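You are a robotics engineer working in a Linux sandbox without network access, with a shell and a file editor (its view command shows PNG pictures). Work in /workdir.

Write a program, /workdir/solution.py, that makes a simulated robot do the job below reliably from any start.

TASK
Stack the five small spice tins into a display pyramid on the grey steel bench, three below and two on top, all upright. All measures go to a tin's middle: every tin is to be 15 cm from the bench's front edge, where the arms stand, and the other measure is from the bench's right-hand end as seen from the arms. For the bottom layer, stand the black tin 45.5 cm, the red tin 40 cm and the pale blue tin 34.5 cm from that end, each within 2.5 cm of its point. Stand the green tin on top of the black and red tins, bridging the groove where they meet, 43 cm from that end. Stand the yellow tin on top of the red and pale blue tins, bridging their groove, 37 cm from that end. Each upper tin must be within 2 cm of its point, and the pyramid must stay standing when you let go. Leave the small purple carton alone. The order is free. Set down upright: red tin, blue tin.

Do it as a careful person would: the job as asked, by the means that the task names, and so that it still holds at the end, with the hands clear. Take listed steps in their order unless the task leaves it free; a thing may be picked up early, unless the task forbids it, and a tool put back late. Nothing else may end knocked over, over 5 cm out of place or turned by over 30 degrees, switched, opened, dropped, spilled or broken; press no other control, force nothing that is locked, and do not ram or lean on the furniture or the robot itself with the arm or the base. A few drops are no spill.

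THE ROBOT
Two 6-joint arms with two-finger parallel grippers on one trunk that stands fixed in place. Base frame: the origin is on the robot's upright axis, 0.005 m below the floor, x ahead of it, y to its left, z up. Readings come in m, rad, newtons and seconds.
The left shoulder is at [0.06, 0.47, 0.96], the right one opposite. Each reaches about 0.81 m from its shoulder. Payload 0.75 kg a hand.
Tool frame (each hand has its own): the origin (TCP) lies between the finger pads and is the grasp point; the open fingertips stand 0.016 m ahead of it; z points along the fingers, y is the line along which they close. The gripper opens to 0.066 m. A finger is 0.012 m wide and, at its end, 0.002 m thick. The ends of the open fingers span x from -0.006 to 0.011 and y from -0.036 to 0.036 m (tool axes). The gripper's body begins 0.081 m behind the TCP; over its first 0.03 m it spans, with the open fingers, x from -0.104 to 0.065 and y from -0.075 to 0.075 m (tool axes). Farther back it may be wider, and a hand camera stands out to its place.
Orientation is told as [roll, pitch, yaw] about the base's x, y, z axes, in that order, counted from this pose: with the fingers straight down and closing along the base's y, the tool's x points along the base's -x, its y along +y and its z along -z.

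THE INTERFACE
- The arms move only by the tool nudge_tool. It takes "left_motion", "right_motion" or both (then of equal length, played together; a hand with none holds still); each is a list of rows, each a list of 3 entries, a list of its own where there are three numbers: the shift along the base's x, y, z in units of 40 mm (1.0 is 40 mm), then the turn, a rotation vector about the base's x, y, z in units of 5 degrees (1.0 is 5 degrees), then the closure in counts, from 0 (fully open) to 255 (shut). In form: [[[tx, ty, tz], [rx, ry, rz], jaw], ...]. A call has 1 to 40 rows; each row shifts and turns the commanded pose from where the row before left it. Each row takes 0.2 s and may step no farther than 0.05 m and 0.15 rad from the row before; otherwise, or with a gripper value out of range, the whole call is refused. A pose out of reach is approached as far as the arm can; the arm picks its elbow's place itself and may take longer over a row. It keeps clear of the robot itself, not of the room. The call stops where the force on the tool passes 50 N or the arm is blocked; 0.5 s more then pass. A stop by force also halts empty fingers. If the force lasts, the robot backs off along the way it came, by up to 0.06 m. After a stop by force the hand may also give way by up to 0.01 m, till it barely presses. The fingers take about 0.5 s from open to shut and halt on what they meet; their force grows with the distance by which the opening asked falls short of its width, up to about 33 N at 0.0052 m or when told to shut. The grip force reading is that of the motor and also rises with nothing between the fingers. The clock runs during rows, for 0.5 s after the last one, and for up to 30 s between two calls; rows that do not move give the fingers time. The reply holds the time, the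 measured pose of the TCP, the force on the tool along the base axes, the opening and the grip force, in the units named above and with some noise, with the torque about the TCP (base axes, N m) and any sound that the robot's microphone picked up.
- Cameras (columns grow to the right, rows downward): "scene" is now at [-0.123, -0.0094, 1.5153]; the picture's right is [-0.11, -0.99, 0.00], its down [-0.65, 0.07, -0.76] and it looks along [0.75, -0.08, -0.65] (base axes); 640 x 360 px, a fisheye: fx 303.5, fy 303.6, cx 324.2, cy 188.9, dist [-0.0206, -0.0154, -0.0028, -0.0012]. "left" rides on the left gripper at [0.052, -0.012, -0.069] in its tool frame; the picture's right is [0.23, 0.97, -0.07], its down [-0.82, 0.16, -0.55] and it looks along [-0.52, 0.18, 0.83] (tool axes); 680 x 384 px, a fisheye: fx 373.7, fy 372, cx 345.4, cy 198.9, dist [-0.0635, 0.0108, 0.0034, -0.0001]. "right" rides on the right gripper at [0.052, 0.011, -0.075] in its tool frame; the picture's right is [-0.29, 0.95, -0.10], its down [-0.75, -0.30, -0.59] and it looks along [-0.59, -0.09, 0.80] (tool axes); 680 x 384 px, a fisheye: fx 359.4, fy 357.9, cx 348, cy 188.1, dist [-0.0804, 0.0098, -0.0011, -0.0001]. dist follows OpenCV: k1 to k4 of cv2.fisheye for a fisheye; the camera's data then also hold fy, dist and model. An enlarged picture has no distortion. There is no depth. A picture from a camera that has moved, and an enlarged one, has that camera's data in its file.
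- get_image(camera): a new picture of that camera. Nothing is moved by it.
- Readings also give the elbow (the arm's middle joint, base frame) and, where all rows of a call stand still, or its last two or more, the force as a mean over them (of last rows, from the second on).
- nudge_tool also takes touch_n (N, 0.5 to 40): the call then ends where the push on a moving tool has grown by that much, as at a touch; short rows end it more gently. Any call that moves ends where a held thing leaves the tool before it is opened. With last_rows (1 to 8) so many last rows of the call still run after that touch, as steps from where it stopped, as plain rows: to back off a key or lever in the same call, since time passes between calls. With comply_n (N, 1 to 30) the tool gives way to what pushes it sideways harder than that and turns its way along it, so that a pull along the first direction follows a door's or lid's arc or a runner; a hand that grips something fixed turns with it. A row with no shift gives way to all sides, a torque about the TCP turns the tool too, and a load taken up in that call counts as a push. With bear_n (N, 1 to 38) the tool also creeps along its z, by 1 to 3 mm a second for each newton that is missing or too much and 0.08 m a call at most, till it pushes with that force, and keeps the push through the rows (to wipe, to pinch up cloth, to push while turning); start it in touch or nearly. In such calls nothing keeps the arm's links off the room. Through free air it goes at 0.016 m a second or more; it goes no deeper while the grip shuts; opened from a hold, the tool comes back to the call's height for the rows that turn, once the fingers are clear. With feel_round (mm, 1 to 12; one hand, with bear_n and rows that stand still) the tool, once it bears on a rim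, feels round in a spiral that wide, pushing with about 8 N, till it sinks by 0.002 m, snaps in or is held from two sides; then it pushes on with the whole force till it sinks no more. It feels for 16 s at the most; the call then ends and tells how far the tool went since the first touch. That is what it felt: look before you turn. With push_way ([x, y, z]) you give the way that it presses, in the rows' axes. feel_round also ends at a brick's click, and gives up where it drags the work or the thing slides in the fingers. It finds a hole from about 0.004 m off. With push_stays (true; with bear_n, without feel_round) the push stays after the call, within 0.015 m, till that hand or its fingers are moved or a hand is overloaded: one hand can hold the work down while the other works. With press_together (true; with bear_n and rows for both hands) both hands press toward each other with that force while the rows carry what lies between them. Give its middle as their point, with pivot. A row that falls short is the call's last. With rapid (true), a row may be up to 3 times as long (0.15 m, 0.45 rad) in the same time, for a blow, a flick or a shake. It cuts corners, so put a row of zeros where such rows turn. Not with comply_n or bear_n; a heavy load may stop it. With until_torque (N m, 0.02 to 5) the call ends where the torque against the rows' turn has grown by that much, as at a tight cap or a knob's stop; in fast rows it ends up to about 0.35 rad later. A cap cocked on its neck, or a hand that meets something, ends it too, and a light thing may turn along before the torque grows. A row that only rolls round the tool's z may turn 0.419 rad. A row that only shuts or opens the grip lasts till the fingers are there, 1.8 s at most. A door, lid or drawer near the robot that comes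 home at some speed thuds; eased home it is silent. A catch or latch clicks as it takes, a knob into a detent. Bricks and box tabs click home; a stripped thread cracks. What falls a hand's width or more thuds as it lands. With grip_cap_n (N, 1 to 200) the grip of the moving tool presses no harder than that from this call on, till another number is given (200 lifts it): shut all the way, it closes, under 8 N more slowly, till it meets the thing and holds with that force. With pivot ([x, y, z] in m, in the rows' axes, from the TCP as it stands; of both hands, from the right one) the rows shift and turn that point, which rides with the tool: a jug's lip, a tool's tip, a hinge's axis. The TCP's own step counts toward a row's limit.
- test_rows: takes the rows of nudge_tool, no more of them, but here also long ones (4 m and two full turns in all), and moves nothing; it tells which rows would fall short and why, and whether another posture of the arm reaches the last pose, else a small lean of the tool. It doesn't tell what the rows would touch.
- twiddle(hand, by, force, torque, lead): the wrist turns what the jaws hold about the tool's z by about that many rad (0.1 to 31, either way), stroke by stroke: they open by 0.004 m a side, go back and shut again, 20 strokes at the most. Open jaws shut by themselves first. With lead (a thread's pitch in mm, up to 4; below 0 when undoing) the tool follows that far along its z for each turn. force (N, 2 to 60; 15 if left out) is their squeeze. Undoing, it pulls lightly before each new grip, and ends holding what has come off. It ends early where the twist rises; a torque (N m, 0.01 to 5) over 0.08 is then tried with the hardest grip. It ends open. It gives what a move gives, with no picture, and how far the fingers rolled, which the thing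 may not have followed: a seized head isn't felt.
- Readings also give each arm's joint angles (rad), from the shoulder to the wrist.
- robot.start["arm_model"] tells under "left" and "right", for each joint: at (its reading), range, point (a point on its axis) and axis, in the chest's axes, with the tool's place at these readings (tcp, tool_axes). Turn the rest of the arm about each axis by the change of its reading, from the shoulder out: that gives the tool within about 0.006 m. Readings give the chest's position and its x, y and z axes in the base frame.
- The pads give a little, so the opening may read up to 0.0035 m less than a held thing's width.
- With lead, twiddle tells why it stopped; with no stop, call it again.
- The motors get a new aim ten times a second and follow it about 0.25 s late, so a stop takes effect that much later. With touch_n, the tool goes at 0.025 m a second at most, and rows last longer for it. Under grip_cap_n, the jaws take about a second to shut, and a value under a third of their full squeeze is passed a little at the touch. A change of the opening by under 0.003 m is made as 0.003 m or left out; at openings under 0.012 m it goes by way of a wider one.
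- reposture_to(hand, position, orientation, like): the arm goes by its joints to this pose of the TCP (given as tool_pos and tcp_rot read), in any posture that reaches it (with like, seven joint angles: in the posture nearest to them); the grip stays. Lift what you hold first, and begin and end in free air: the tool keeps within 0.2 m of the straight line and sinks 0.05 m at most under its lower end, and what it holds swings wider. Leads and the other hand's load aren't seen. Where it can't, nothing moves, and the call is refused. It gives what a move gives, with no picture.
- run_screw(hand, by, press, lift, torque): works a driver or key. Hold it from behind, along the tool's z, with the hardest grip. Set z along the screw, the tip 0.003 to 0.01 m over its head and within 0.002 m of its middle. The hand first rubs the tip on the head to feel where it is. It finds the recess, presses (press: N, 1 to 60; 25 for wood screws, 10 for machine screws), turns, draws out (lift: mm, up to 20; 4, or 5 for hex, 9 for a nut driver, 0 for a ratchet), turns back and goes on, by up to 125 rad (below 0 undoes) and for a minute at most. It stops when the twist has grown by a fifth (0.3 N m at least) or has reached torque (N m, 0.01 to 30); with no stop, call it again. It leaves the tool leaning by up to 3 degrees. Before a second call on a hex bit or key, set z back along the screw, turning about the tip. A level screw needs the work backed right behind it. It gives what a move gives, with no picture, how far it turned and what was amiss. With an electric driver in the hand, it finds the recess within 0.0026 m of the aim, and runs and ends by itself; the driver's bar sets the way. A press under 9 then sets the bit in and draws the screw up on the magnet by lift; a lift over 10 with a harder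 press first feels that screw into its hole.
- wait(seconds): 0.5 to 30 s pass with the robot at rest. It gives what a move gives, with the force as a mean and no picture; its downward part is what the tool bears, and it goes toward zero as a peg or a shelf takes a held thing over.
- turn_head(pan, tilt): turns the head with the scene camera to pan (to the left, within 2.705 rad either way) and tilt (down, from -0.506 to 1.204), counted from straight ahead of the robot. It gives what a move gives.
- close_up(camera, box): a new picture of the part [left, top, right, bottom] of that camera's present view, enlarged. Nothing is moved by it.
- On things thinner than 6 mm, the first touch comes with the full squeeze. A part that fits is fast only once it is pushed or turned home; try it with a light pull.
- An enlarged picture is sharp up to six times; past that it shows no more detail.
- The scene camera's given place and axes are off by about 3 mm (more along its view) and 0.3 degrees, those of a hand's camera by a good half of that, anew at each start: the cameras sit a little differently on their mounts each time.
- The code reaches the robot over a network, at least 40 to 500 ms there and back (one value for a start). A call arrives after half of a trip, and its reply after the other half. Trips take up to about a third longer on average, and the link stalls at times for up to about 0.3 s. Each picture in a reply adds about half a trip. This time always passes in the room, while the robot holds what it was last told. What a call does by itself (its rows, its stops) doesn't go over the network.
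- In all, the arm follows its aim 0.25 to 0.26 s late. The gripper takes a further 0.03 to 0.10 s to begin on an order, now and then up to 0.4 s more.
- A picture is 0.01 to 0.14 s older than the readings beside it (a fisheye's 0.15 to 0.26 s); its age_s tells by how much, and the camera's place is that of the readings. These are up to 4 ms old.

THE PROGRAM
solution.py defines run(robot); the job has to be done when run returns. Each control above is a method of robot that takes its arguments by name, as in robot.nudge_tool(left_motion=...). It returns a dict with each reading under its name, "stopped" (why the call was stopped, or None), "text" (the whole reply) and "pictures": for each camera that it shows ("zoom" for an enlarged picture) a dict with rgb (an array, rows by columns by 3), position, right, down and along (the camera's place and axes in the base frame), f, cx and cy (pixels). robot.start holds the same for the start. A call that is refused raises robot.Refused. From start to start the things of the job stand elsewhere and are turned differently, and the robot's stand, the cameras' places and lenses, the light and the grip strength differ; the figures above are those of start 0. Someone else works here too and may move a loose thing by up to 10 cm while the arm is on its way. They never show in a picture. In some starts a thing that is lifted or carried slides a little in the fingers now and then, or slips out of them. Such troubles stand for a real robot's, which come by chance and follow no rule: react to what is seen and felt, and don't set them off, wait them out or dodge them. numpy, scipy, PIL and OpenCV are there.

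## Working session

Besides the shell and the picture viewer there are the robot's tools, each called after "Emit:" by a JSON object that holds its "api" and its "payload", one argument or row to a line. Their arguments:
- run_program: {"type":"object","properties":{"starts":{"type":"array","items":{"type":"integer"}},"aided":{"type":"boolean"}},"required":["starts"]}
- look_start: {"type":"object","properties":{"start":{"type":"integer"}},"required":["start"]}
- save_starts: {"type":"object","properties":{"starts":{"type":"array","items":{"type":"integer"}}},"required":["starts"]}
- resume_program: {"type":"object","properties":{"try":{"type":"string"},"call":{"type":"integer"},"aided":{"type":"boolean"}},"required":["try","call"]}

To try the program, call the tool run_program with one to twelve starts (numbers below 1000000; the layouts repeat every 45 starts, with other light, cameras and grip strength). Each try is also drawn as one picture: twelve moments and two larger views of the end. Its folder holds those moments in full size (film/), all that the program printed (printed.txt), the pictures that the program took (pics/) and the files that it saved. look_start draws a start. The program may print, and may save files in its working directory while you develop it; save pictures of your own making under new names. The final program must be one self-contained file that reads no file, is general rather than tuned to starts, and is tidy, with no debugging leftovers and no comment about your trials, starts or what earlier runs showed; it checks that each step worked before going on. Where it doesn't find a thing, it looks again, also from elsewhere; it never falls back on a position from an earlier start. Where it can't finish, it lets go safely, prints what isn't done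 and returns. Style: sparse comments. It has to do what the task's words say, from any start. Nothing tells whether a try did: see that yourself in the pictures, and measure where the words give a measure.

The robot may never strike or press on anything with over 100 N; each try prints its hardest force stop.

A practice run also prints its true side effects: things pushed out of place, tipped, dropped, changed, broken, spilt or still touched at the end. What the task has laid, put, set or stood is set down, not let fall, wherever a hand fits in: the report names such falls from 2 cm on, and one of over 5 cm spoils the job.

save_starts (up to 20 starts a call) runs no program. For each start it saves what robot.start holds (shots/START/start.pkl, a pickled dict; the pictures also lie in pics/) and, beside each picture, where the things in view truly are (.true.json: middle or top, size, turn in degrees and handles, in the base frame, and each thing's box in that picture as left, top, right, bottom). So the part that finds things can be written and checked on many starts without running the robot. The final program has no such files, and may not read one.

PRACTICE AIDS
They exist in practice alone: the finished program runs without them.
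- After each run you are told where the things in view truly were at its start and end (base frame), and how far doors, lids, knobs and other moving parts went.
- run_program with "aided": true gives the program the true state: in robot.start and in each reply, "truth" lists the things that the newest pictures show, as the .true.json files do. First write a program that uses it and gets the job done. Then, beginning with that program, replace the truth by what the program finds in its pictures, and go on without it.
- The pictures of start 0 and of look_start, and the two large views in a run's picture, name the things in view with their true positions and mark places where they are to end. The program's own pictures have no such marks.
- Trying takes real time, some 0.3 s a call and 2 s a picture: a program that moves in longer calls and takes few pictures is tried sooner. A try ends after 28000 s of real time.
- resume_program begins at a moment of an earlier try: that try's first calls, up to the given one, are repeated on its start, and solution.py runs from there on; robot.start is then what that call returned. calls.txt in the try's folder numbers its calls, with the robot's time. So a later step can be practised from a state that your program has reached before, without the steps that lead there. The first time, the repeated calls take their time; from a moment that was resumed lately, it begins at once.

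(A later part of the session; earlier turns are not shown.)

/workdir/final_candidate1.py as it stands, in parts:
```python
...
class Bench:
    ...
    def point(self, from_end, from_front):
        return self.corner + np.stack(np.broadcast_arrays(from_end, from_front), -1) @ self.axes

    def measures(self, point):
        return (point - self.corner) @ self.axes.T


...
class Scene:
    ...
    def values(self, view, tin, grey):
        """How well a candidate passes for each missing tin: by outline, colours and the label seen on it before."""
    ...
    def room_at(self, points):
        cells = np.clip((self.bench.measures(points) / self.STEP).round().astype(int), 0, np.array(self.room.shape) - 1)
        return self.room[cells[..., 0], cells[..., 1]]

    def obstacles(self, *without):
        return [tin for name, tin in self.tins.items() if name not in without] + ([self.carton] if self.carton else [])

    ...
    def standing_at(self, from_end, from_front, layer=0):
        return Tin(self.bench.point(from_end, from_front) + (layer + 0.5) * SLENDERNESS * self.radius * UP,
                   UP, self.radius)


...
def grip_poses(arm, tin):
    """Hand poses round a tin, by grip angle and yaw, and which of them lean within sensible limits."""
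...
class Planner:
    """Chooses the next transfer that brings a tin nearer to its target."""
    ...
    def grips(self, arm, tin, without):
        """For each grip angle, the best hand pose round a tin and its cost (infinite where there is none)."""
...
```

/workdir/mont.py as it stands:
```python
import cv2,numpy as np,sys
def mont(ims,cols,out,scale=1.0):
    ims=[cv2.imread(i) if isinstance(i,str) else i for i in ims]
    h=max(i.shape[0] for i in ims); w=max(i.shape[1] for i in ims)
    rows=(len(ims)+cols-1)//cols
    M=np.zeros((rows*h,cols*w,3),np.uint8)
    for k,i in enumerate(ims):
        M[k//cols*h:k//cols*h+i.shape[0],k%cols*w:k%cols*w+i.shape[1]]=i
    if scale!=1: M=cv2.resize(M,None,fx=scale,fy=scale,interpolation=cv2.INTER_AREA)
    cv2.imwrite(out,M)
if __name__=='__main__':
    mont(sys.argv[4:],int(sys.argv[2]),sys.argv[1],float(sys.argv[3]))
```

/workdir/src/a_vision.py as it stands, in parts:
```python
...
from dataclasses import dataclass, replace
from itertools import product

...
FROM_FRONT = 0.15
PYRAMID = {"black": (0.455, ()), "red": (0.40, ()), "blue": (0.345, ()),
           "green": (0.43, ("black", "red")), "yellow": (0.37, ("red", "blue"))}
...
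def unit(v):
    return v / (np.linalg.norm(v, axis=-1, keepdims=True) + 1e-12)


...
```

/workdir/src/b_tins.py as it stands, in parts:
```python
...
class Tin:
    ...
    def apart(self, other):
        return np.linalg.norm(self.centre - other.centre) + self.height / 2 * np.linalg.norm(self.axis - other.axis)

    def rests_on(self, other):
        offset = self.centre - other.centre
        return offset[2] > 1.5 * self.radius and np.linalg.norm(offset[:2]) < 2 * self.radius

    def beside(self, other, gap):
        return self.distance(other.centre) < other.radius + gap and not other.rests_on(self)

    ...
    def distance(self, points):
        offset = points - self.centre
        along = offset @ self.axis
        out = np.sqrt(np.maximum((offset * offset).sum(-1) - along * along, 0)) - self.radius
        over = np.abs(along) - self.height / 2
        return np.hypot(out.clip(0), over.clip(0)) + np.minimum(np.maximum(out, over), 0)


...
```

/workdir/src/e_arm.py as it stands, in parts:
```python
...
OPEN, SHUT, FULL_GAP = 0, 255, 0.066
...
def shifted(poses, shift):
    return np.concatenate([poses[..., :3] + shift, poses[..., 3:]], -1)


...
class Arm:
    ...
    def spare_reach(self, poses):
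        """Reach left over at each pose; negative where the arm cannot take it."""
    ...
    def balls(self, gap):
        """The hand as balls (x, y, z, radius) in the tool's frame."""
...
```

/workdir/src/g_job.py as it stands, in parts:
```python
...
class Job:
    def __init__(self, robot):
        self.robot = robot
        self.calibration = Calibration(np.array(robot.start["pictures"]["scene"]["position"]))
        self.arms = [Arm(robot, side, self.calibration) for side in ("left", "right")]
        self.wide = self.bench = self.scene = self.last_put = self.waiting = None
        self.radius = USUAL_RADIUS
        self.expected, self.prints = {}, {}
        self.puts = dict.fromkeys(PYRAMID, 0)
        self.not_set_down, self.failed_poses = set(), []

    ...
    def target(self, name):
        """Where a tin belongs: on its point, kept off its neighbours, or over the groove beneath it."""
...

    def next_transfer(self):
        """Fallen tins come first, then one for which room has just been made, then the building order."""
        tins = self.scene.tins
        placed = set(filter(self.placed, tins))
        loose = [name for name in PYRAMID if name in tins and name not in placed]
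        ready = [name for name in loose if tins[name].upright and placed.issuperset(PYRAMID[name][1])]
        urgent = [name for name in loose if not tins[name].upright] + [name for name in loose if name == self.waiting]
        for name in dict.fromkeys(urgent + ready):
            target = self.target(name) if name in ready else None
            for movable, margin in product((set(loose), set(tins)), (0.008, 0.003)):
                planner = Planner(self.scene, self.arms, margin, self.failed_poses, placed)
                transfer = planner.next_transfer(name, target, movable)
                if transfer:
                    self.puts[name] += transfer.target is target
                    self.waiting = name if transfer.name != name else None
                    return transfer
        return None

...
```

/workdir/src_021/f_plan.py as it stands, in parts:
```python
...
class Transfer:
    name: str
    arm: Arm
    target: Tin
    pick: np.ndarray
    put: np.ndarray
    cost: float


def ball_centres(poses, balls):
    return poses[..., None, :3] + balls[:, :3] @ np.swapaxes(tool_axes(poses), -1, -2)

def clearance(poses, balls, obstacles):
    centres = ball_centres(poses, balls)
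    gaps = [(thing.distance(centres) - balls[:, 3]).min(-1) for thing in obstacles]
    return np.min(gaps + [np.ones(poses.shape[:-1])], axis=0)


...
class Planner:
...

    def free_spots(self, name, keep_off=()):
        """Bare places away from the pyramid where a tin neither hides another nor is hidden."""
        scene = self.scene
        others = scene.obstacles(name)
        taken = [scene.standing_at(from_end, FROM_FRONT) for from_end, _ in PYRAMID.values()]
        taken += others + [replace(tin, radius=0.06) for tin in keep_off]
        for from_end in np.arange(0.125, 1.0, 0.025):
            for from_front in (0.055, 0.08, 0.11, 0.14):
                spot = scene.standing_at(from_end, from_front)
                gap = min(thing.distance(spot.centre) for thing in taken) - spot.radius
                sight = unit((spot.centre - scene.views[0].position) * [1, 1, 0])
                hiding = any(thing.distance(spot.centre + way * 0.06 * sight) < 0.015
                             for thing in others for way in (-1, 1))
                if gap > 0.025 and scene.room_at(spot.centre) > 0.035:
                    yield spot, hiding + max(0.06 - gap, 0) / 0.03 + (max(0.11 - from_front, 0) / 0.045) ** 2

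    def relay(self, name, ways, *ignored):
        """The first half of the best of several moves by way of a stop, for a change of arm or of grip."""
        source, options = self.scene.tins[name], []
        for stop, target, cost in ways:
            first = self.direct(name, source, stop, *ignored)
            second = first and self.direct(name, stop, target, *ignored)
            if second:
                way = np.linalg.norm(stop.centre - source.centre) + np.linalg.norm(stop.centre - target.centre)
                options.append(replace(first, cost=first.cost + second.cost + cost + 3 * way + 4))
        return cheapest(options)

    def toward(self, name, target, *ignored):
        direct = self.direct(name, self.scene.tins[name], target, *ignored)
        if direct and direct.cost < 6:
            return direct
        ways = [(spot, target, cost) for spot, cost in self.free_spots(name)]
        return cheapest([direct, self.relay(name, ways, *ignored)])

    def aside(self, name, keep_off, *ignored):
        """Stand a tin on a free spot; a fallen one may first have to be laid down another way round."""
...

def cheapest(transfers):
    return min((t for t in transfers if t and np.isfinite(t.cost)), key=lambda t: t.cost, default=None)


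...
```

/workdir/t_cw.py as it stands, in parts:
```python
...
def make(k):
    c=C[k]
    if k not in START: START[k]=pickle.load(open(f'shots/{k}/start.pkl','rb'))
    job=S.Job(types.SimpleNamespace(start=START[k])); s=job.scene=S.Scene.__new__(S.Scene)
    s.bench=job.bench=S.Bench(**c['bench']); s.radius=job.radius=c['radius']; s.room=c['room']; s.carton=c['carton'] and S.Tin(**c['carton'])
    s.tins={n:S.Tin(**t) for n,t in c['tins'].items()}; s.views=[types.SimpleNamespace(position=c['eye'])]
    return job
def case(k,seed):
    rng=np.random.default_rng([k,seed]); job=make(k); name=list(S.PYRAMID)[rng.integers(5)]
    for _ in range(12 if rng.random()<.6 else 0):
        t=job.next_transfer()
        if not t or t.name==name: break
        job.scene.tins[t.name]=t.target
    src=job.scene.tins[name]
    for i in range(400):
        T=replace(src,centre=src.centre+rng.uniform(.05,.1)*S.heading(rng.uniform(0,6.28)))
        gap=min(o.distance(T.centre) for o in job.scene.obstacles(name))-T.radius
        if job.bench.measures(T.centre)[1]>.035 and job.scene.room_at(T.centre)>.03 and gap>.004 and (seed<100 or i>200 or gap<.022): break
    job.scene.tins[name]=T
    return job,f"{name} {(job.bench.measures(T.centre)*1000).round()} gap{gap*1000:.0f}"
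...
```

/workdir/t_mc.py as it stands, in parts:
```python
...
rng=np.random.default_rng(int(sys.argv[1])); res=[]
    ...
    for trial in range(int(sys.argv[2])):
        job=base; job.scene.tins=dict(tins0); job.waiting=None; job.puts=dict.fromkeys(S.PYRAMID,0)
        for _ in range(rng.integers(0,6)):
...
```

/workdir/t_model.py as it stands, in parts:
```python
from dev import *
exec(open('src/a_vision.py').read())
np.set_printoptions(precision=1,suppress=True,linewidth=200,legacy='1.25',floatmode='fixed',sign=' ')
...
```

```bash
cd /workdir && export OMP_NUM_THREADS=1 && python3 - <<'EOF'
def sub(f,a,b,n=1):
    s=open(f).read(); assert s.count(a)==n,(f,a,s.count(a)); open(f,'w').write(s.replace(a,b))
sub('src/a_vision.py','import product','import combinations, product')
f='src/f_plan.py'
sub(f,'''    put: np.ndarray
    cost: float
''','''    put: np.ndarray
    cost: float

    def passes(self, tin):
        return clearance(np.array([self.pick, self.put]), self.arm.balls(FULL_GAP), [tin]).min() > 0.025
''')
s=open(f).read()
a=s.index('    def free_spots(');b=s.index('    def relay(')
s=s[:a]+'''    def free_spots(self, name, pending=()):
        """Bare places clear of the pyramid and of pending transfers, at best where no tin hides another."""
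        scene = self.scene
        others = scene.obstacles(name)
        taken = others + [scene.standing_at(from_end, FROM_FRONT) for from_end, _ in PYRAMID.values()]
        taken += [replace(tin, radius=0.06) for later in pending for tin in (scene.tins[later.name], later.target)]
        for from_end, from_front in product(np.arange(0.125, 1.0, 0.025), (0.055, 0.08, 0.11, 0.14)):
            spot = scene.standing_at(from_end, from_front)
            gap = min(thing.distance(spot.centre) for thing in taken) - spot.radius
            if (gap > 0.025 and scene.room_at(spot.centre) > 0.035 and spot.apart(scene.tins[name]) > 0.015
                    and all(later.passes(spot) for later in pending)):
                sight = unit((spot.centre - scene.views[0].position) * [1, 1, 0])
                hiding = any(thing.distance(spot.centre + way * 0.06 * sight) < 0.015
                             for thing in others for way in (-1, 1))
                yield spot, hiding + max(0.06 - gap, 0) / 0.03 + (max(0.11 - from_front, 0) / 0.045) ** 2

'''+s[b:]
a=s.index('    def next_transfer(');b=s.index('def cheapest(')
s=s[:a]+'''    def next_transfer(self, name, target, movable, pending=()):
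        """A step toward a target, or without one toward any free spot; the fewest tins in the way are moved first."""
        def move(*ignored):
            return self.toward(name, target, *ignored) if target else self.aside(name, pending, *ignored)

        def blocks(other):
            gap = 0.001 if other in self.placed else 0.012
            return tins[other].rests_on(tins[name]) or (target and tins[other].beside(target, gap))

        tins = self.scene.tins
        ends = [tins[name], target] if target else [tins[name]]
        gaps = {other: min(tin.distance(end.centre) for end in ends) for other, tin in tins.items() if other != name}
        blocking = [other for other in gaps if blocks(other)]
        transfer = None if blocking else move()
        near = sorted((other for other in movable.difference(blocking) if gaps.get(other, 1) < 0.15),
                      key=lambda other: (other in self.placed, gaps[other]))
        if transfer or not movable.issuperset(blocking) or not move(*blocking, *near):
            return transfer
        tried = []
        for group in (group for count in range(len(near) + 1) for group in combinations(near, count)):
            later = not any(smaller <= set(group) for smaller in tried) and move(*blocking, *group)
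            if later:
                tried.append(set(group))
                for other in (*blocking, *group):
                    transfer = self.next_transfer(other, None, movable - {name}, (*pending, later))
                    if transfer:
                        return transfer
        return None


'''+s[b:]
s=s.replace('keep_off','pending')
open(f,'w').write(s)
f='src/g_job.py'
sub(f,'''        self.puts = dict.fromkeys(PYRAMID, 0)
''','''        self.puts, self.moves_aside = dict.fromkeys(PYRAMID, 0), dict.fromkeys(PYRAMID, 0)
''')
sub(f,'''        for name in dict.fromkeys(urgent + ready):
''','''        movable = {name for name in tins if self.moves_aside[name] < 5}
        for name in dict.fromkeys(urgent + ready):
''')
sub(f,'''for movable, margin in product((set(loose), set(tins)), (0.008, 0.003)):''','''for kept, margin in product((placed, set()), (0.008, 0.003)):''')
sub(f,'''planner.next_transfer(name, target, movable)''','''planner.next_transfer(name, target, movable - kept)''')
sub(f,'''                    self.waiting = name if''','''                    self.moves_aside[transfer.name] += transfer.name != name
                    self.waiting = name if''')
s=open('fake.py').read()
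s=s.replace("        job.scene.tins[t.name]=t.target\n","        job.scene.tins[t.name]=replace(t.target,centre=t.target.centre+noise.normal(0,.0013,3)*[1,1,0])\n").replace("    out=[]\n","    out=[]; noise=np.random.default_rng(0)\n")
open('fake.py','w').write(s)
s=open('t_cw.py').read()
s=s.replace("name=list(S.PYRAMID)[rng.integers(5)]","name=list(S.PYRAMID)[rng.integers(5)]\n    if seed>=200: job.calibration.state[1:7]=rng.normal(0,1.3,6)")
open('t_cw.py','w').write(s)
s=open('t_5186.py').read(); open('t_5186.py','w').write(s.replace("job.waiting=None;","job.waiting=None; job.moves_aside=dict.fromkeys(S.PYRAMID,0);"))
s=open('t_mc.py').read(); open('t_mc.py','w').write(s.replace("job.waiting=None;","job.waiting=None; job.moves_aside=dict.fromkeys(S.PYRAMID,0);"))
EOF
python3 build.py final; python3 t_5186.py | cut -c1-300; python3 t_cw.py "[(18,106)]" | cut -c1-250; python3 -c "
from t_cw import *
print(sorted((round(float(np.linalg.norm((make(k).bench.point(.455,.15)-make(k).arms[1].shoulder)[:2])),3),k) for k in C)[::-1][:14])"
```

```text
1400 lines
{'black': [624.0, 136.0], 'yellow': [765.0, 121.0], 'red': [527.0, 57.0], 'blue': [275.0, 81.0], 'green': [666.0, 175.0]}
(0, 0) True 8 red r>[175,140] [0,25][0,25] c4 sp21 | bla r>[455,150] [0,60][-20,60] c12 sp13 | red r>[400,150] [10,40][40,40] c7 sp15 | blu r>[345,150] [0,40][50,40] c4 sp14 | gre l>[575,80] [0,45][0,45] c11 sp13
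(1, 0) True 8 red r>[175,140] [0,25][0,25] c4 sp23 | bla r>[455,150] [0,60][-20,60] c12 sp15 | red r>[400,150] [10,40][40,40] c6 sp18 | blu r>[345,150] [0,40][50,40] c4 sp17 | gre l>[575,80] [0,45][0,45] c10 sp16
(-1, 0) True 8 red r>[175,140] [0,25][0,25] c4 sp19 | bla r>[455,150] [0,60][-20,60] c13 sp11 | red r>[400,150] [10,45][40,45] c7 sp24 | blu r>[345,150] [0,45][50,45] c4 sp21 | gre l>[600,80] [0,45][0,45] c12 sp11
(0, 2) True 7 bla r>[455,150] [0,55][10,55] c15 sp4 | red r>[400,150] [0,40][40,40] c6 sp17 | blu r>[345,150] [0,40][50,40] c5 sp15 | gre l>[600,80] [0,45][0,45] c12 sp10 | gre r>[429,150] [0,40][0,40] c2 sp19
(0, -2) True 8 red r>[175,140] [0,30][0,30] c4 sp35 | bla r>[455,150] [0,60][-20,60] c14 sp9 | red r>[400,150] [10,40][40,40] c7 sp14 | blu r>[345,150] [0,45][50,45] c4 sp23 | gre l>[575,80] [0,45][0,45] c11 sp17
(-3, 0) True 8 red r>[175,140] [0,30][0,30] c4 sp32 | bla r>[455,150] [0,60][10,60] c15 sp6 | red r>[400,150] [10,45][40,45] c7 sp19 | blu r>[345,150] [0,45][50,45] c5 sp15 | gre l>[575,80] [0,50][0,50] c14 sp21
(18, 106) False 4 green [486. 139.] gap14 red r>[400,150 | blu r>[345,150 | yel l>[600,55 | yel r>[371,150
1 [0. 4.]
[(0.676, 11), (0.667, 4), (0.66, 29), (0.655, 18), (0.652, 6), (0.648, 35), (0.646, 44), (0.643, 1), (0.641, 22), (0.638, 43), (0.635, 30), (0.631, 0), (0.63, 37), (0.619, 26)]
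```

```bash
cd /workdir && export OMP_NUM_THREADS=1 && time timeout 575 python3 t_cw.py "[(k,s) for s in range(200,226) for k in (11,4,29,18,6,35,44,1,22,0)]" | cut -c1-220
```

```text
(18, 207) False 4 green [480. 138.] gap14 red r>[400,150 | blu r>[345,150 | yel l>[600,55 | yel r>[371,150
(11, 212) False 1 red [594. 191.] gap20 blu r>[345,150
260 [0.99230769 5.97307692]
real	5m51.744s
user	5m48.700s
sys	0m0.109s
```

```bash
cd /workdir && export OMP_NUM_THREADS=1 && cat > t_why.py <<'EOF'
from t_cw import *
for k,s in eval(sys.argv[1]):
    job,d=case(k,s); T=job.scene.tins; print(k,s,d,{n:(job.bench.measures(t.centre)*1000).round().tolist() for n,t in T.items()})
    P=S.Planner(job.scene,job.arms,.003,[])
    for n in T:
        for a in job.arms:
            r={(w[0] if w else '-'):float(round(P.grips(a,T[n],(n,w))[0].min(),1)) for w in ('',*[x for x in T if x!=n])}
            p,m=S.grip_poses(a,T[n]); sp=np.minimum(a.spare_reach(p[m]),a.spare_reach(S.shifted(p[m],.045*S.UP))).max()
            if sp>-.02 and not np.isfinite(r['-']): print('  ',n,a.side,round(sp*1000),{w:float(round(P.grips(a,T[n],(n,w))[0].min(),1)) for w in T if w!=n})
EOF
python3 t_why.py "[(18,106),(18,207),(11,212)]" | cut -c1-220
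```

```text
18 106 green [486. 139.] gap14 {'black': [495.0, 80.0], 'red': [405.0, 50.0], 'yellow': [640.0, 113.0], 'green': [486.0, 139.0], 'blue': [189.0, 97.0]}
   green left 87 {'black': 1.6, 'red': inf, 'yellow': inf, 'blue': inf}
   green right 93 {'black': 1.0, 'red': inf, 'yellow': inf, 'blue': inf}
18 207 green [480. 138.] gap14 {'black': [495.0, 80.0], 'red': [405.0, 50.0], 'yellow': [640.0, 113.0], 'green': [480.0, 138.0], 'blue': [189.0, 97.0]}
   green left 84 {'black': 1.5, 'red': inf, 'yellow': inf, 'blue': inf}
   green right 94 {'black': 1.2, 'red': inf, 'yellow': inf, 'blue': inf}
11 212 red [594. 191.] gap20 {'black': [455.0, 150.0], 'red': [594.0, 191.0], 'yellow': [757.0, 120.0], 'green': [658.0, 173.0], 'blue': [269.0, 80.0]}
   red left 1 {'black': inf, 'yellow': inf, 'green': inf, 'blue': inf}
   red right -3 {'black': inf, 'yellow': inf, 'green': inf, 'blue': inf}
```

```bash
cd /workdir && export OMP_NUM_THREADS=1 && python3 - <<'EOF'
def sub(f,a,b,n=1):
    s=open(f).read(); assert s.count(a)==n,(f,a,s.count(a)); open(f,'w').write(s.replace(a,b))
sub('src/f_plan.py','''        tried = []
''','''        tried, still_movable = [], movable if target else movable - {name}
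''')
sub('src/f_plan.py','None, movable - {name}, (*pending','None, still_movable, (*pending')
EOF
python3 build.py final; python3 t_cw.py "[(18,106),(18,207)]" | cut -c1-250; time timeout 560 python3 t_mc.py 1 12 | grep -v "^True [0-9] " | cut -c1-200
```

```text
1400 lines
2 [1. 8.]
True 10 black [570.  47.] [-0.99933413 -0.03648696  0.        ] gap3 red l>[725,80] [-40,15][0,15] c4 sp53 | bla l>[575,80] [-126,-40][-10,50] c9 sp68
False 14 green [472. 201.] [0.9797733  0.20011067 0.        ] gap1 
True 10 green [472. 215.] [-0.51409348 -0.85773416  0.        ] gap7 blu r>[125,140] [40,20][0,20] c3 sp23 3s | red r>[525,80] [40,30][0,30] c3 sp20 | bla r>[400,55] [0,30][0,30] c4 sp16
True 10 blue [396.  91.] [-0.1629292   0.98663776  0.        ] gap11 bla l>[650,80] [-40,45][10,45] c9 sp18 3s | red r>[225,140] [-30,20][0,20] c2 sp19 | blu l>[800,80] [154,-40][20,50] c16 sp22
0.9791666666666666
real	3m47.172s
user	3m45.893s
sys	0m0.222s
```

```bash
cd /workdir && export OMP_NUM_THREADS=1 && time timeout 575 python3 t_cw.py "[(k,s) for s in range(300,309) for k in C]" | cut -c1-220
```

```text
369 [1.        5.8699187]
real	7m7.103s
user	6m54.371s
sys	0m11.661s
```

```bash
cd /workdir && awk 'length>120' solution.py | wc -l && md5sum solution.py && cp solution.py final_candidate2.py && rm -rf src_023 && cp -r src src_023 && ls runs/022_start1042
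```

```text
0
0e806c2d8b0d87580d0acea1b241b87f  solution.py
calls.txt
film
film.png
pics
printed.txt
solution.py
```

Emit:
{"api": "run_program", "payload": {
  "starts": [5186,20711,31594,42007,53860,64123,75948,86305,97672,108431,219056,330887]
}}

```text
start 5186: the program ran to its end; ended at 594 s after 274 calls; force stops 0; side effects: none; picture: runs/024_start5186/film.png
truly, at the start (base frame, m): pepper tin middle [0.558, 0.062, 0.929], turned -85.0 degrees; packing bench corner top [0.66, -0.313, 0.899], turned -85.0 degrees; chilli powder tin middle [0.581, -0.015, 0.929], turned 23.0 degrees; aniseed tin middle [0.59, -0.317, 0.929], turned -85.0 degrees; bay leaf tin middle [0.651, 0.081, 0.929], turned 19.0 degrees; pine nut tin middle [0.589, 0.175, 0.929], turned -85.0 degrees; orange half middle [0.737, 0.692, 0.927], turned 131.0 degrees; orange half middle [0.73, 0.775, 0.927], turned 123.0 degrees; walnut middle [0.743, 0.581, 0.922], turned 19.0 degrees; yeast carton middle [0.549, 0.327, 0.929], turned -93.0 degrees; orange half middle [0.723, 0.858, 0.927], turned 121.0 degrees; walnut middle [0.747, 0.531, 0.921], turned -175.0 degrees
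truly, at the end (base frame, m): pepper tin middle [0.643, -0.131, 0.929], turned -105.0 degrees; packing bench corner top [0.66, -0.313, 0.899], turned -85.0 degrees; chilli powder tin middle [0.648, -0.185, 0.929], turned 40.0 degrees; aniseed tin middle [0.653, -0.239, 0.929], turned -30.0 degrees; bay leaf tin middle [0.648, -0.156, 0.989], turned -8.0 degrees; pine nut tin middle [0.649, -0.214, 0.989], turned -73.0 degrees
Trouble: the red tin is not where it was
The pyramid stands. Off their points by: black 1 mm, red 0 mm, blue 1 mm, green 1 mm, yellow 3 mm

start 20711: the program ran to its end; ended at 503 s after 281 calls; force stops 0; side effects: none; picture: runs/024_start20711/film.png
truly, at the start (base frame, m): pepper tin middle [0.558, 0.062, 0.929], turned -85.0 degrees; packing bench corner top [0.66, -0.313, 0.899], turned -85.0 degrees; chilli powder tin middle [0.581, -0.015, 0.929], turned 23.0 degrees; aniseed tin middle [0.59, -0.317, 0.929], turned -85.0 degrees; bay leaf tin middle [0.651, 0.081, 0.929], turned 19.0 degrees; pine nut tin middle [0.589, 0.175, 0.929], turned -85.0 degrees; orange half middle [0.737, 0.692, 0.927], turned 131.0 degrees; orange half middle [0.73, 0.775, 0.927], turned 123.0 degrees; walnut middle [0.743, 0.581, 0.922], turned 19.0 degrees; yeast carton middle [0.549, 0.327, 0.929], turned -93.0 degrees; orange half middle [0.723, 0.858, 0.927], turned 121.0 degrees; walnut middle [0.747, 0.531, 0.921], turned -175.0 degrees
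truly, at the end (base frame, m): pepper tin middle [0.645, -0.13, 0.929], turned -102.0 degrees; packing bench corner top [0.66, -0.313, 0.899], turned -85.0 degrees; chilli powder tin middle [0.65, -0.182, 0.929], turned 48.0 degrees; aniseed tin middle [0.652, -0.237, 0.929], turned -31.0 degrees; bay leaf tin middle [0.648, -0.156, 0.989], turned -6.0 degrees; pine nut tin middle [0.652, -0.211, 0.989], turned -79.0 degrees
The pyramid stands. Off their points by: black 2 mm, red 3 mm, blue 2 mm, green 1 mm, yellow 3 mm

start 31594: the program ran to its end; ended at 600 s after 316 calls; force stops 0; side effects: none; picture: runs/024_start31594/film.png
truly, at the start (base frame, m): pepper tin middle [0.509, 0.175, 0.93], turned -178.0 degrees; packing bench corner top [0.568, -0.242, 0.901], turned -93.0 degrees; chilli powder tin middle [0.478, 0.062, 0.93], turned 87.0 degrees; aniseed tin middle [0.502, -0.282, 0.93], turned 16.0 degrees; bay leaf tin middle [0.632, 0.151, 0.93], turned -87.0 degrees; pine nut tin middle [0.572, 0.252, 0.93], turned -99.0 degrees; yeast carton middle [0.555, 0.391, 0.932], turned -142.0 degrees
truly, at the end (base frame, m): pepper tin middle [0.581, -0.058, 0.93], turned -171.0 degrees; packing bench corner top [0.568, -0.242, 0.901], turned -93.0 degrees; chilli powder tin middle [0.576, -0.114, 0.93], turned 89.0 degrees; aniseed tin middle [0.574, -0.169, 0.93], turned 60.0 degrees; bay leaf tin middle [0.578, -0.086, 0.987], turned -109.0 degrees; pine nut tin middle [0.573, -0.141, 0.987], turned -96.0 degrees; broccoli rabe bunch middle [0.067, -1.014, 1.044], turned -73.0 degrees; broccoli rabe bunch middle [0.078, -1.044, 0.979], turned 112.0 degrees; broccoli rabe bunch middle [-0.071, -0.974, 1.059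], turned -87.0 degrees
Trouble: the black tin has slid too far for a safe grip
Trouble: the red tin has slid too far for a safe grip
The pyramid stands. Off their points by: black 6 mm, red 3 mm, blue 4 mm, green 2 mm, yellow 4 mm

start 42007: the program ran to its end; ended at 425 s after 243 calls; force stops 0; side effects: none; picture: runs/024_start42007/film.png
truly, at the start (base frame, m): pepper tin middle [0.466, 0.203, 0.926], turned -174.0 degrees; packing bench corner top [0.561, -0.223, 0.897], turned -84.0 degrees; chilli powder tin middle [0.442, 0.064, 0.926], turned 4.0 degrees; aniseed tin middle [0.521, -0.257, 0.926], turned -85.0 degrees; bay leaf tin middle [0.553, 0.205, 0.926], turned -84.0 degrees; pine nut tin middle [0.476, 0.302, 0.926], turned 76.0 degrees; yeast carton middle [0.424, 0.433, 0.925], turned -128.0 degrees
truly, at the end (base frame, m): pepper tin middle [0.545, -0.037, 0.926], turned 162.0 degrees; packing bench corner top [0.561, -0.223, 0.897], turned -84.0 degrees; chilli powder tin middle [0.548, -0.091, 0.926], turned 27.0 degrees; aniseed tin middle [0.555, -0.148, 0.926], turned -38.0 degrees; bay leaf tin middle [0.545, -0.062, 0.985], turned -113.0 degrees; pine nut tin middle [0.553, -0.12, 0.985], turned 75.0 degrees; yeast carton middle [0.424, 0.433, 0.925], turned -128.0 degrees; broccoli rabe bunch middle [0.196, -1.068, 1.039], turned -64.0 degrees; broccoli rabe bunch middle [0.053, -1.052, 1.055], turned -77.0 degrees; broccoli rabe bunch middle [0.212, -1.096, 0.975], turned 121.0 degrees; orange half middle [0.609, 0.783, 0.925], turned 132.0 degrees; walnut middle [0.618, 0.673, 0.919], turned 20.0 degrees; broccoli rabe bunch middle [0.029, -1.071, 0.983], turned 71.0 degrees; walnut middle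 [0.623, 0.623, 0.919], turned -173.0 degrees; orange half middle [0.599, 0.866, 0.925], turned 124.0 degrees
The pyramid stands. Off their points by: black 5 mm, red 3 mm, blue 3 mm, green 3 mm, yellow 4 mm

start 53860: the program ran to its end; ended at 351 s after 207 calls; force stops 0; side effects: none; picture: runs/024_start53860/film.png
truly, at the start (base frame, m): pepper tin middle [0.466, 0.09, 0.925], turned -100.0 degrees; chilli powder tin middle [0.421, -0.029, 0.925], turned -94.0 degrees; aniseed tin middle [0.441, -0.284, 0.925], turned -164.0 degrees; bay leaf tin middle [0.533, 0.073, 0.925], turned -99.0 degrees; pine nut tin middle [0.492, 0.157, 0.925], turned 180.0 degrees; yeast carton middle [0.507, 0.315, 0.926], turned -85.0 degrees
truly, at the end (base frame, m): pepper tin middle [0.516, -0.148, 0.925], turned -110.0 degrees; packing bench corner top [0.498, -0.335, 0.895], turned -94.0 degrees; chilli powder tin middle [0.511, -0.201, 0.925], turned -84.0 degrees; aniseed tin middle [0.507, -0.256, 0.925], turned -126.0 degrees; bay leaf tin middle [0.514, -0.174, 0.985], turned -114.0 degrees; pine nut tin middle [0.51, -0.228, 0.985], turned -176.0 degrees
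The pyramid stands. Off their points by: black 3 mm, red 4 mm, blue 5 mm, green 3 mm, yellow 7 mm

start 64123: the program ran to its end; ended at 620 s after 314 calls; force stops 0; side effects: none; picture: runs/024_start64123/film.png
truly, at the start (base frame, m): pepper tin middle [0.482, 0.246, 0.932], turned -91.0 degrees; packing bench corner top [0.54, -0.255, 0.901], turned -91.0 degrees; chilli powder tin middle [0.444, 0.138, 0.932], turned -166.0 degrees; aniseed tin middle [0.462, -0.128, 0.932], turned 88.0 degrees; bay leaf tin middle [0.551, 0.233, 0.932], turned 93.0 degrees; pine nut tin middle [0.527, 0.423, 0.932], turned -92.0 degrees; yeast carton middle [0.511, 0.509, 0.93], turned -103.0 degrees
truly, at the end (base frame, m): pepper tin middle [0.547, -0.068, 0.932], turned -151.0 degrees; packing bench corner top [0.54, -0.255, 0.901], turned -91.0 degrees; chilli powder tin middle [0.543, -0.125, 0.932], turned -121.0 degrees; aniseed tin middle [0.544, -0.18, 0.932], turned 119.0 degrees; bay leaf tin middle [0.544, -0.096, 0.992], turned 53.0 degrees; pine nut tin middle [0.544, -0.153, 0.992], turned 173.0 degrees; yeast carton middle [0.511, 0.509, 0.93], turned -103.0 degrees; broccoli rabe bunch middle [0.063, -1.042, 1.044], turned -72.0 degrees; broccoli rabe bunch middle [0.075, -1.071, 0.979], turned 113.0 degrees
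The pyramid stands. Off their points by: black 3 mm, red 0 mm, blue 2 mm, green 2 mm, yellow 2 mm

start 75948: the program ran to its end; ended at 1081 s after 452 calls; force stops 0; side effects: alloro on the floor; alloro was dropped, not set down; bay leaf tin was let fall 91 cm into its place; picture: runs/024_start75948/film.png
truly, at the start (base frame, m): pepper tin middle [0.506, 0.225, 0.933], turned -169.0 degrees; chilli powder tin middle [0.454, 0.109, 0.933], turned -94.0 degrees; aniseed tin middle [0.486, -0.269, 0.933], turned 79.0 degrees; bay leaf tin middle [0.602, 0.202, 0.933], turned -103.0 degrees; pine nut tin middle [0.54, 0.311, 0.933], turned -92.0 degrees; yeast carton middle [0.528, 0.472, 0.932], turned -52.0 degrees; orange half middle [0.745, 0.678, 0.931], turned 123.0 degrees; orange half middle [0.748, 0.761, 0.931], turned 116.0 degrees
truly, at the end (base frame, m): pepper tin middle [0.554, -0.122, 0.933], turned 158.0 degrees; packing bench corner top [0.544, -0.31, 0.902], turned -92.0 degrees; chilli powder tin middle [0.548, -0.176, 0.933], turned -56.0 degrees; aniseed tin middle [0.547, -0.23, 0.933], turned 125.0 degrees; bay leaf tin middle [0.322, 0.073, 0.033], turned -64.0 degrees; pine nut tin middle [0.551, -0.205, 0.993], turned -141.0 degrees; yeast carton middle [0.528, 0.472, 0.932], turned -52.0 degrees; broccoli rabe bunch middle [0.054, -1.089, 1.045], turned -72.0 degrees
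Trouble: the black tin is not where it was
Trouble: right arm: the tin has left the fingers
Trouble: right arm: the tin has left the fingers
Not done: these tins are not in their places: green

start 86305: the program ran to its end; ended at 411 s after 205 calls; force stops 0; side effects: none; picture: runs/024_start86305/film.png
truly, at the start (base frame, m): pepper tin middle [0.466, 0.09, 0.925], turned -101.0 degrees; packing bench corner top [0.498, -0.336, 0.895], turned -94.0 degrees; chilli powder tin middle [0.421, -0.029, 0.925], turned -94.0 degrees; aniseed tin middle [0.441, -0.284, 0.925], turned -164.0 degrees; bay leaf tin middle [0.533, 0.073, 0.925], turned -99.0 degrees; pine nut tin middle [0.492, 0.157, 0.925], turned 179.0 degrees; plum middle [0.673, -0.324, 0.93], turned -62.0 degrees; plum middle [0.667, -0.397, 0.929], turned -58.0 degrees; yeast carton middle [0.507, 0.315, 0.926], turned -85.0 degrees; ink pad middle [0.68, -0.179, 0.903], turned -4.0 degrees; plum middle [0.662, -0.471, 0.927], turned -60.0 degrees; ripe plum tray middle [0.699, -0.4, 0.913], turned -94.0 degrees; plum middle [0.737, -0.329, 0.928], turned -17.0 degrees
truly, at the end (base frame, m): pepper tin middle [0.513, -0.146, 0.925], turned -108.0 degrees; packing bench corner top [0.498, -0.336, 0.895], turned -94.0 degrees; chilli powder tin middle [0.514, -0.198, 0.925], turned -84.0 degrees; aniseed tin middle [0.51, -0.256, 0.925], turned -126.0 degrees; bay leaf tin middle [0.513, -0.172, 0.985], turned -114.0 degrees; pine nut tin middle [0.512, -0.228, 0.985], turned -176.0 degrees
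The pyramid stands. Off their points by: black 2 mm, red 7 mm, blue 6 mm, green 2 mm, yellow 7 mm

start 97672: the program ran to its end; ended at 459 s after 254 calls; force stops 0; side effects: none; picture: runs/024_start97672/film.png
truly, at the start (base frame, m): pepper tin middle [0.466, 0.203, 0.926], turned -174.0 degrees; packing bench corner top [0.561, -0.223, 0.897], turned -84.0 degrees; chilli powder tin middle [0.442, 0.064, 0.926], turned 4.0 degrees; aniseed tin middle [0.521, -0.257, 0.926], turned -85.0 degrees; bay leaf tin middle [0.553, 0.205, 0.926], turned -84.0 degrees; pine nut tin middle [0.476, 0.302, 0.926], turned 76.0 degrees; yeast carton middle [0.424, 0.433, 0.925], turned -128.0 degrees; ink pad middle [0.693, -0.025, 0.905], turned -29.0 degrees
truly, at the end (base frame, m): pepper tin middle [0.543, -0.036, 0.926], turned 172.0 degrees; packing bench corner top [0.561, -0.223, 0.897], turned -84.0 degrees; chilli powder tin middle [0.55, -0.086, 0.926], turned 37.0 degrees; aniseed tin middle [0.556, -0.146, 0.926], turned -37.0 degrees; bay leaf tin middle [0.545, -0.06, 0.985], turned -113.0 degrees; pine nut tin middle [0.552, -0.117, 0.985], turned 86.0 degrees; yeast carton middle [0.424, 0.433, 0.925], turned -128.0 degrees; broccoli rabe bunch middle [0.196, -1.068, 1.039], turned -64.0 degrees; broccoli rabe bunch middle [0.053, -1.052, 1.055], turned -77.0 degrees; broccoli rabe bunch middle [0.212, -1.096, 0.975], turned 121.0 degrees; orange half middle [0.609, 0.783, 0.925], turned 132.0 degrees; walnut middle [0.618, 0.673, 0.919], turned 20.0 degrees; broccoli rabe bunch middle [0.029, -1.071, 0.983], turned 71.0 degrees; walnut middle [0.623, 0.623, 0.919], turned -173.0 degrees; orange half middle [0.599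, 0.866, 0.925], turned 124.0 degrees
Trouble: the red tin is not where it was
The pyramid stands. Off their points by: black 3 mm, red 7 mm, blue 3 mm, green 3 mm, yellow 6 mm

start 108431: the program ran to its end; ended at 546 s after 313 calls; force stops 0; side effects: none; picture: runs/024_start108431/film.png
truly, at the start (base frame, m): pepper tin middle [0.481, 0.188, 0.938], turned -179.0 degrees; packing bench corner top [0.538, -0.272, 0.909], turned -93.0 degrees; chilli powder tin middle [0.464, 0.08, 0.938], turned 170.0 degrees; aniseed tin middle [0.474, -0.284, 0.938], turned 83.0 degrees; bay leaf tin middle [0.555, 0.154, 0.938], turned -19.0 degrees; pine nut tin middle [0.527, 0.301, 0.938], turned 179.0 degrees; yeast carton middle [0.523, 0.403, 0.938], turned -147.0 degrees; orange half middle [0.712, 0.751, 0.937], turned 109.0 degrees; orange half middle [0.737, 0.831, 0.937], turned 101.0 degrees
truly, at the end (base frame, m): pepper tin middle [0.552, -0.082, 0.938], turned 154.0 degrees; packing bench corner top [0.538, -0.272, 0.909], turned -93.0 degrees; chilli powder tin middle [0.547, -0.137, 0.938], turned -180.0 degrees; aniseed tin middle [0.546, -0.194, 0.938], turned 119.0 degrees; bay leaf tin middle [0.553, -0.11, 0.996], turned -45.0 degrees; pine nut tin middle [0.547, -0.169, 0.996], turned 97.0 degrees; broccoli rabe bunch middle [0.037, -1.045, 1.051], turned -73.0 degrees; broccoli rabe bunch middle [0.048, -1.074, 0.987], turned 112.0 degrees
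The pyramid stands. Off their points by: black 5 mm, red 4 mm, blue 4 mm, green 5 mm, yellow 3 mm

start 219056: the program ran to its end; ended at 520 s after 242 calls; force stops 0; side effects: none; picture: runs/024_start219056/film.png
truly, at the start (base frame, m): pepper tin middle [0.441, 0.098, 0.935], turned 4.0 degrees; packing bench corner top [0.532, -0.324, 0.905], turned -90.0 degrees; chilli powder tin middle [0.444, 0.022, 0.935], turned 94.0 degrees; aniseed tin middle [0.444, -0.363, 0.935], turned 90.0 degrees; bay leaf tin middle [0.537, 0.076, 0.935], turned -88.0 degrees; pine nut tin middle [0.483, 0.212, 0.935], turned -98.0 degrees; yeast carton middle [0.47, 0.353, 0.935], turned -34.0 degrees; pea pod middle [0.666, 0.185, 0.92], turned -93.0 degrees
truly, at the end (base frame, m): pepper tin middle [0.533, -0.132, 0.935], turned -16.0 degrees; packing bench corner top [0.532, -0.324, 0.905], turned -90.0 degrees; chilli powder tin middle [0.534, -0.188, 0.935], turned 116.0 degrees; aniseed tin middle [0.534, -0.242, 0.935], turned 149.0 degrees; bay leaf tin middle [0.534, -0.16, 0.997], turned -104.0 degrees; pine nut tin middle [0.533, -0.215, 0.997], turned -102.0 degrees
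The pyramid stands. Off their points by: black 3 mm, red 2 mm, blue 3 mm, green 0 mm, yellow 6 mm

start 330887: the program ran to its end; ended at 304 s after 174 calls; force stops 0; side effects: none; picture: runs/024_start330887/film.png
truly, at the start (base frame, m): pepper tin middle [0.464, -0.013, 0.93], turned 106.0 degrees; packing bench corner top [0.53, -0.308, 0.899], turned -94.0 degrees; chilli powder tin middle [0.441, -0.14, 0.93], turned -94.0 degrees; aniseed tin middle [0.433, -0.452, 0.93], turned -165.0 degrees; bay leaf tin middle [0.59, -0.026, 0.93], turned 168.0 degrees; pine nut tin middle [0.516, 0.072, 0.93], turned -90.0 degrees; yeast carton middle [0.526, 0.206, 0.928], turned -68.0 degrees
truly, at the end (base frame, m): pepper tin middle [0.545, -0.129, 0.93], turned 92.0 degrees; packing bench corner top [0.53, -0.308, 0.899], turned -94.0 degrees; chilli powder tin middle [0.538, -0.182, 0.93], turned -64.0 degrees; aniseed tin middle [0.534, -0.237, 0.93], turned -101.0 degrees; bay leaf tin middle [0.541, -0.154, 0.991], turned 162.0 degrees; pine nut tin middle [0.535, -0.212, 0.991], turned -62.0 degrees
The pyramid stands. Off their points by: black 5 mm, red 3 mm, blue 2 mm, green 2 mm, yellow 4 mm
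```

View /workdir/runs/024_start75948/film.png

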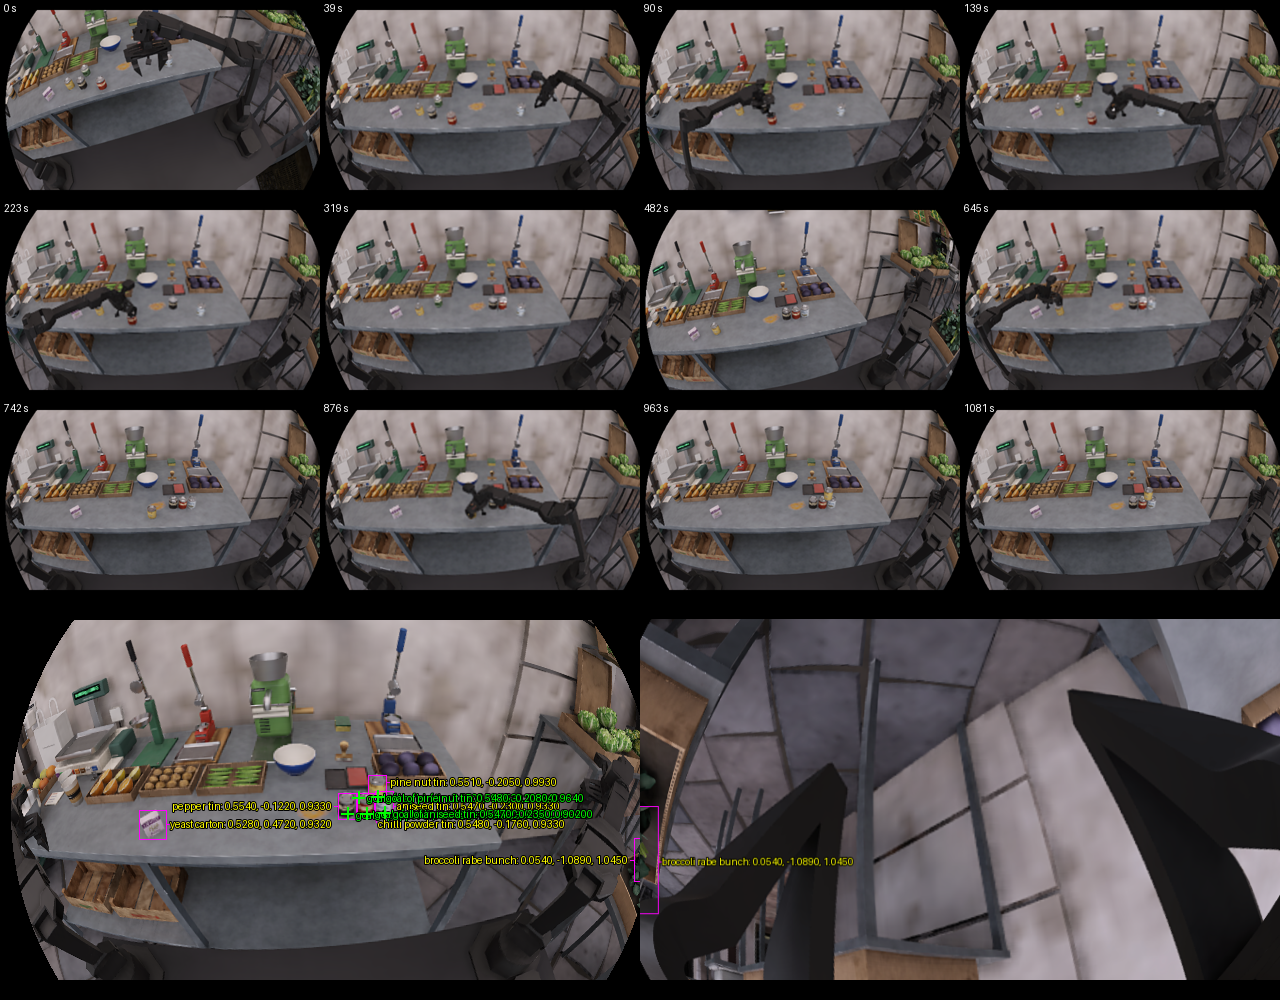

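```bash
cd /workdir && awk '{printf "%s:%s%s ", $1,int($2),substr($4,1,1)}' runs/024_start75948/calls.txt | cut -c1-3600; echo; ls runs/024_start75948/pics | grep png | grep -v zoom | sort -n | sed 's/.png//' | tr '\n' ' ' | cut -c1-1200
```

```text
1:2n 2:7n 3:8t 4:9w 5:9g 6:9c 7:10c 8:10c 9:12c 10:13c 11:13c 12:13c 13:19n 14:19g 15:24n 16:24g 17:29n 18:34n 19:34g 20:39n 21:39g 22:45n 23:45c 24:45c 25:46c 26:46c 27:54n 28:54g 29:57n 30:58c 31:58c 32:59g 33:62n 34:64n 35:69n 36:69c 37:69c 38:69c 39:69c 40:78n 41:78g 42:82n 43:82c 44:82c 45:84g 46:87n 47:89n 48:91n 49:92n 50:92g 51:97n 52:97c 53:98g 54:100n 55:102n 56:102g 57:105n 58:106n 59:107n 60:108n 61:110n 62:112n 63:114n 64:120n 65:120c 66:121c 67:121c 68:121c 69:130n 70:130g 71:134n 72:134c 73:134c 74:135g 75:139n 76:140n 77:141n 78:143n 79:143g 80:147n 81:149n 82:151n 83:157n 84:157c 85:157c 86:157c 87:157c 88:166n 89:166g 90:169n 91:171n 92:171c 93:171c 94:173g 95:176n 96:177n 97:179n 98:181n 99:183n 100:183g 101:185n 102:185c 103:186g 104:188n 105:190n 106:190g 107:193n 108:194n 109:195n 110:196n 111:198n 112:199n 113:200n 114:202n 115:204n 116:210n 117:210c 118:210c 119:210c 120:210c 121:219n 122:219g 123:222n 124:224n 125:224c 126:224c 127:225g 128:229n 129:231n 130:232n 131:234n 132:234g 133:237n 134:238c 135:238g 136:241n 137:243n 138:243g 139:245n 140:247n 141:248n 142:249n 143:250n 144:252n 145:254n 146:261n 147:261c 148:261c 149:261c 150:261c 151:270n 152:270g 153:274n 154:275n 155:275c 156:275c 157:277g 158:280n 159:281n 160:282n 161:285n 162:287n 163:288n 164:288g 165:294n 166:295n 167:295c 168:296g 169:299n 170:300n 171:301g 172:303n 173:304n 174:306n 175:307n 176:308n 177:310n 178:312n 179:318n 180:318c 181:319c 182:319c 183:319c 184:326n 185:326g 186:330n 187:330c 188:330c 189:332g 190:335n 191:337n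 192:338n 193:340n 194:341n 195:341g 196:346n 197:346c 198:347g 199:350n 200:351n 201:351g 202:354n 203:355n 204:357n 205:358n 206:359n 207:361n 208:364n 209:369n 210:369c 211:369c 212:370c 213:370c 214:378n 215:378g 216:382n 217:382c 218:382c 219:383g 220:387n 221:388n 222:390n 223:392n 224:393n 225:393g 226:397n 227:397c 228:398g 229:401n 230:402n 231:402g 232:405n 233:406n 234:407n 235:409n 236:410n 237:411n 238:413n 239:415n 240:422n 241:422c 242:422c 243:422c 244:422c 245:431n 246:431g 247:435n 248:435c 249:435c 250:436g 251:440n 252:441n 253:442n 254:443n 255:444n 256:446n 257:448n 258:448g 259:452n 260:454n 261:456n 262:462n 263:462c 264:462c 265:462c 266:462c 267:480t 268:481w 269:482g 270:482c 271:482c 272:482c 273:482c 274:500t 275:501w 276:501g 277:501c 278:502c 279:502c 280:502c 281:519t 282:520w 283:520g 284:521c 285:521c 286:521c 287:521c 288:542n 289:542g 290:551n 291:555n 292:555g 293:564n 294:570n 295:570g 296:580n 297:586n 298:586g 299:596n 300:602n 301:602g 302:611n 303:615n 304:615g 305:623n 306:627n 307:627g 308:636n 309:641n 310:641g 311:644n 312:644c 313:644c 314:645c 315:646g 316:650n 317:651n 318:653n 319:655n 320:656n 321:656g 322:661n 323:661c 324:662g 325:664n 326:666n 327:666g 328:669n 329:670n 330:671n 331:673n 332:674n 333:676n 334:678n 335:684n 336:684c 337:685c 338:685c 339:685c 340:703t 341:704w 342:704g 343:704c 344:704c 345:704c 346:705c 347:722t 348:723w 349:723g 350:723c 351:723c 352:723c 353:723c 354:740t 355:741w 356:741g 357:741c 358:742c 359:742c 360:742c 361:762n 362:762g 363:770n 364:774n 365:774g 366:784n 367:789n 368:789g 369:799n 370:805n 371:805g 372:816n 373:821n 374:821g 375:831n 376:835n 377:836g 378:845n 379:849n 380:849g 381:858n 382:864n 383:864g 384:868n 385:869n 386:869c 387:870c 388:871g 389:875n 390:876n 391:878n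 392:879n 393:879g 394:884n 395:884c 396:885g 397:888n 398:890n 399:890g 400:892n 401:893n 402:895n 403:896n 404:898n 405:900n 406:905n 407:905c 408:905c 409:906c 410:906c 411:924t 412:925w 413:925g 414:925c 415:925c 416:925c 417:925c 418:942t 419:9

000_left 000_right 000_scene 006_scene 016_left 018_left 023_right 026_right 035_left 039_left 052_left 056_left 063_left 067_left 071_left 088_right 092_right 098_right 111_right 116_right 123_right 126_right 130_right 148_left 154_left 159_left 163_left 166_left 182_right 187_right 195_right 199_right 203_right 218_right 222_right 229_right 232_right 235_right 251_left 255_left 261_left 264_left 268_left 284_right 288_right 297_right 309_scene 316_scene 323_scene 329_right 333_right 336_right 340_left 343_left 347_left 350_left 353_left 359_left 365_left 368_left 371_left 387_scene 394_scene 401_scene 407_right 410_right 414_right 417_left 420_left 424_left 427_left 430_right 435_right 441_right 444_right 447_right 462_scene 469_scene 476_scene 482_right 485_right 488_right 492_left 495_left 498_left 501_left 
```

```bash
cd /workdir && p=runs/024_start75948/pics; ls $p | grep png | sort -n | awk -F_ '$1>=278 && $1<=306' | tr '\n' ' '; python3 mont.py v/drop.png 2 1 $p/284_right.png $p/288_right.png $p/297_right.png $p/098_right.png; sed -n '245,262p' runs/024_start75948/calls.txt | tr '\n' ';'; sed -n '75,83p' runs/024_start75948/calls.txt | tr '\n' ';'
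```

```text
279_zoom.png 280_zoom.png 281_zoom.png 282_zoom.png 284_right.png 286_zoom.png 287_zoom.png 288_right.png 297_right.png 302_zoom.png 303_zoom.png 304_zoom.png 305_zoom.png 245 431.5 s nudge_tool;246 431.6 s get_image;247 435.2 s nudge_tool;248 435.3 s close_up;249 435.4 s close_up;250 436.9 s get_image;251 440.2 s nudge_tool;252 441.4 s nudge_tool;253 442.7 s nudge_tool;254 443.7 s nudge_tool;255 444.7 s nudge_tool;256 446.5 s nudge_tool;257 448.3 s nudge_tool;258 448.4 s get_image;259 452.3 s nudge_tool;260 454.1 s nudge_tool;261 456.3 s nudge_tool;262 462.1 s nudge_tool;75 139.1 s nudge_tool;76 140.1 s nudge_tool;77 141.9 s nudge_tool;78 143.8 s nudge_tool;79 143.9 s get_image;80 147.9 s nudge_tool;81 149.3 s nudge_tool;82 151.5 s nudge_tool;83 157.1 s nudge_tool;
```

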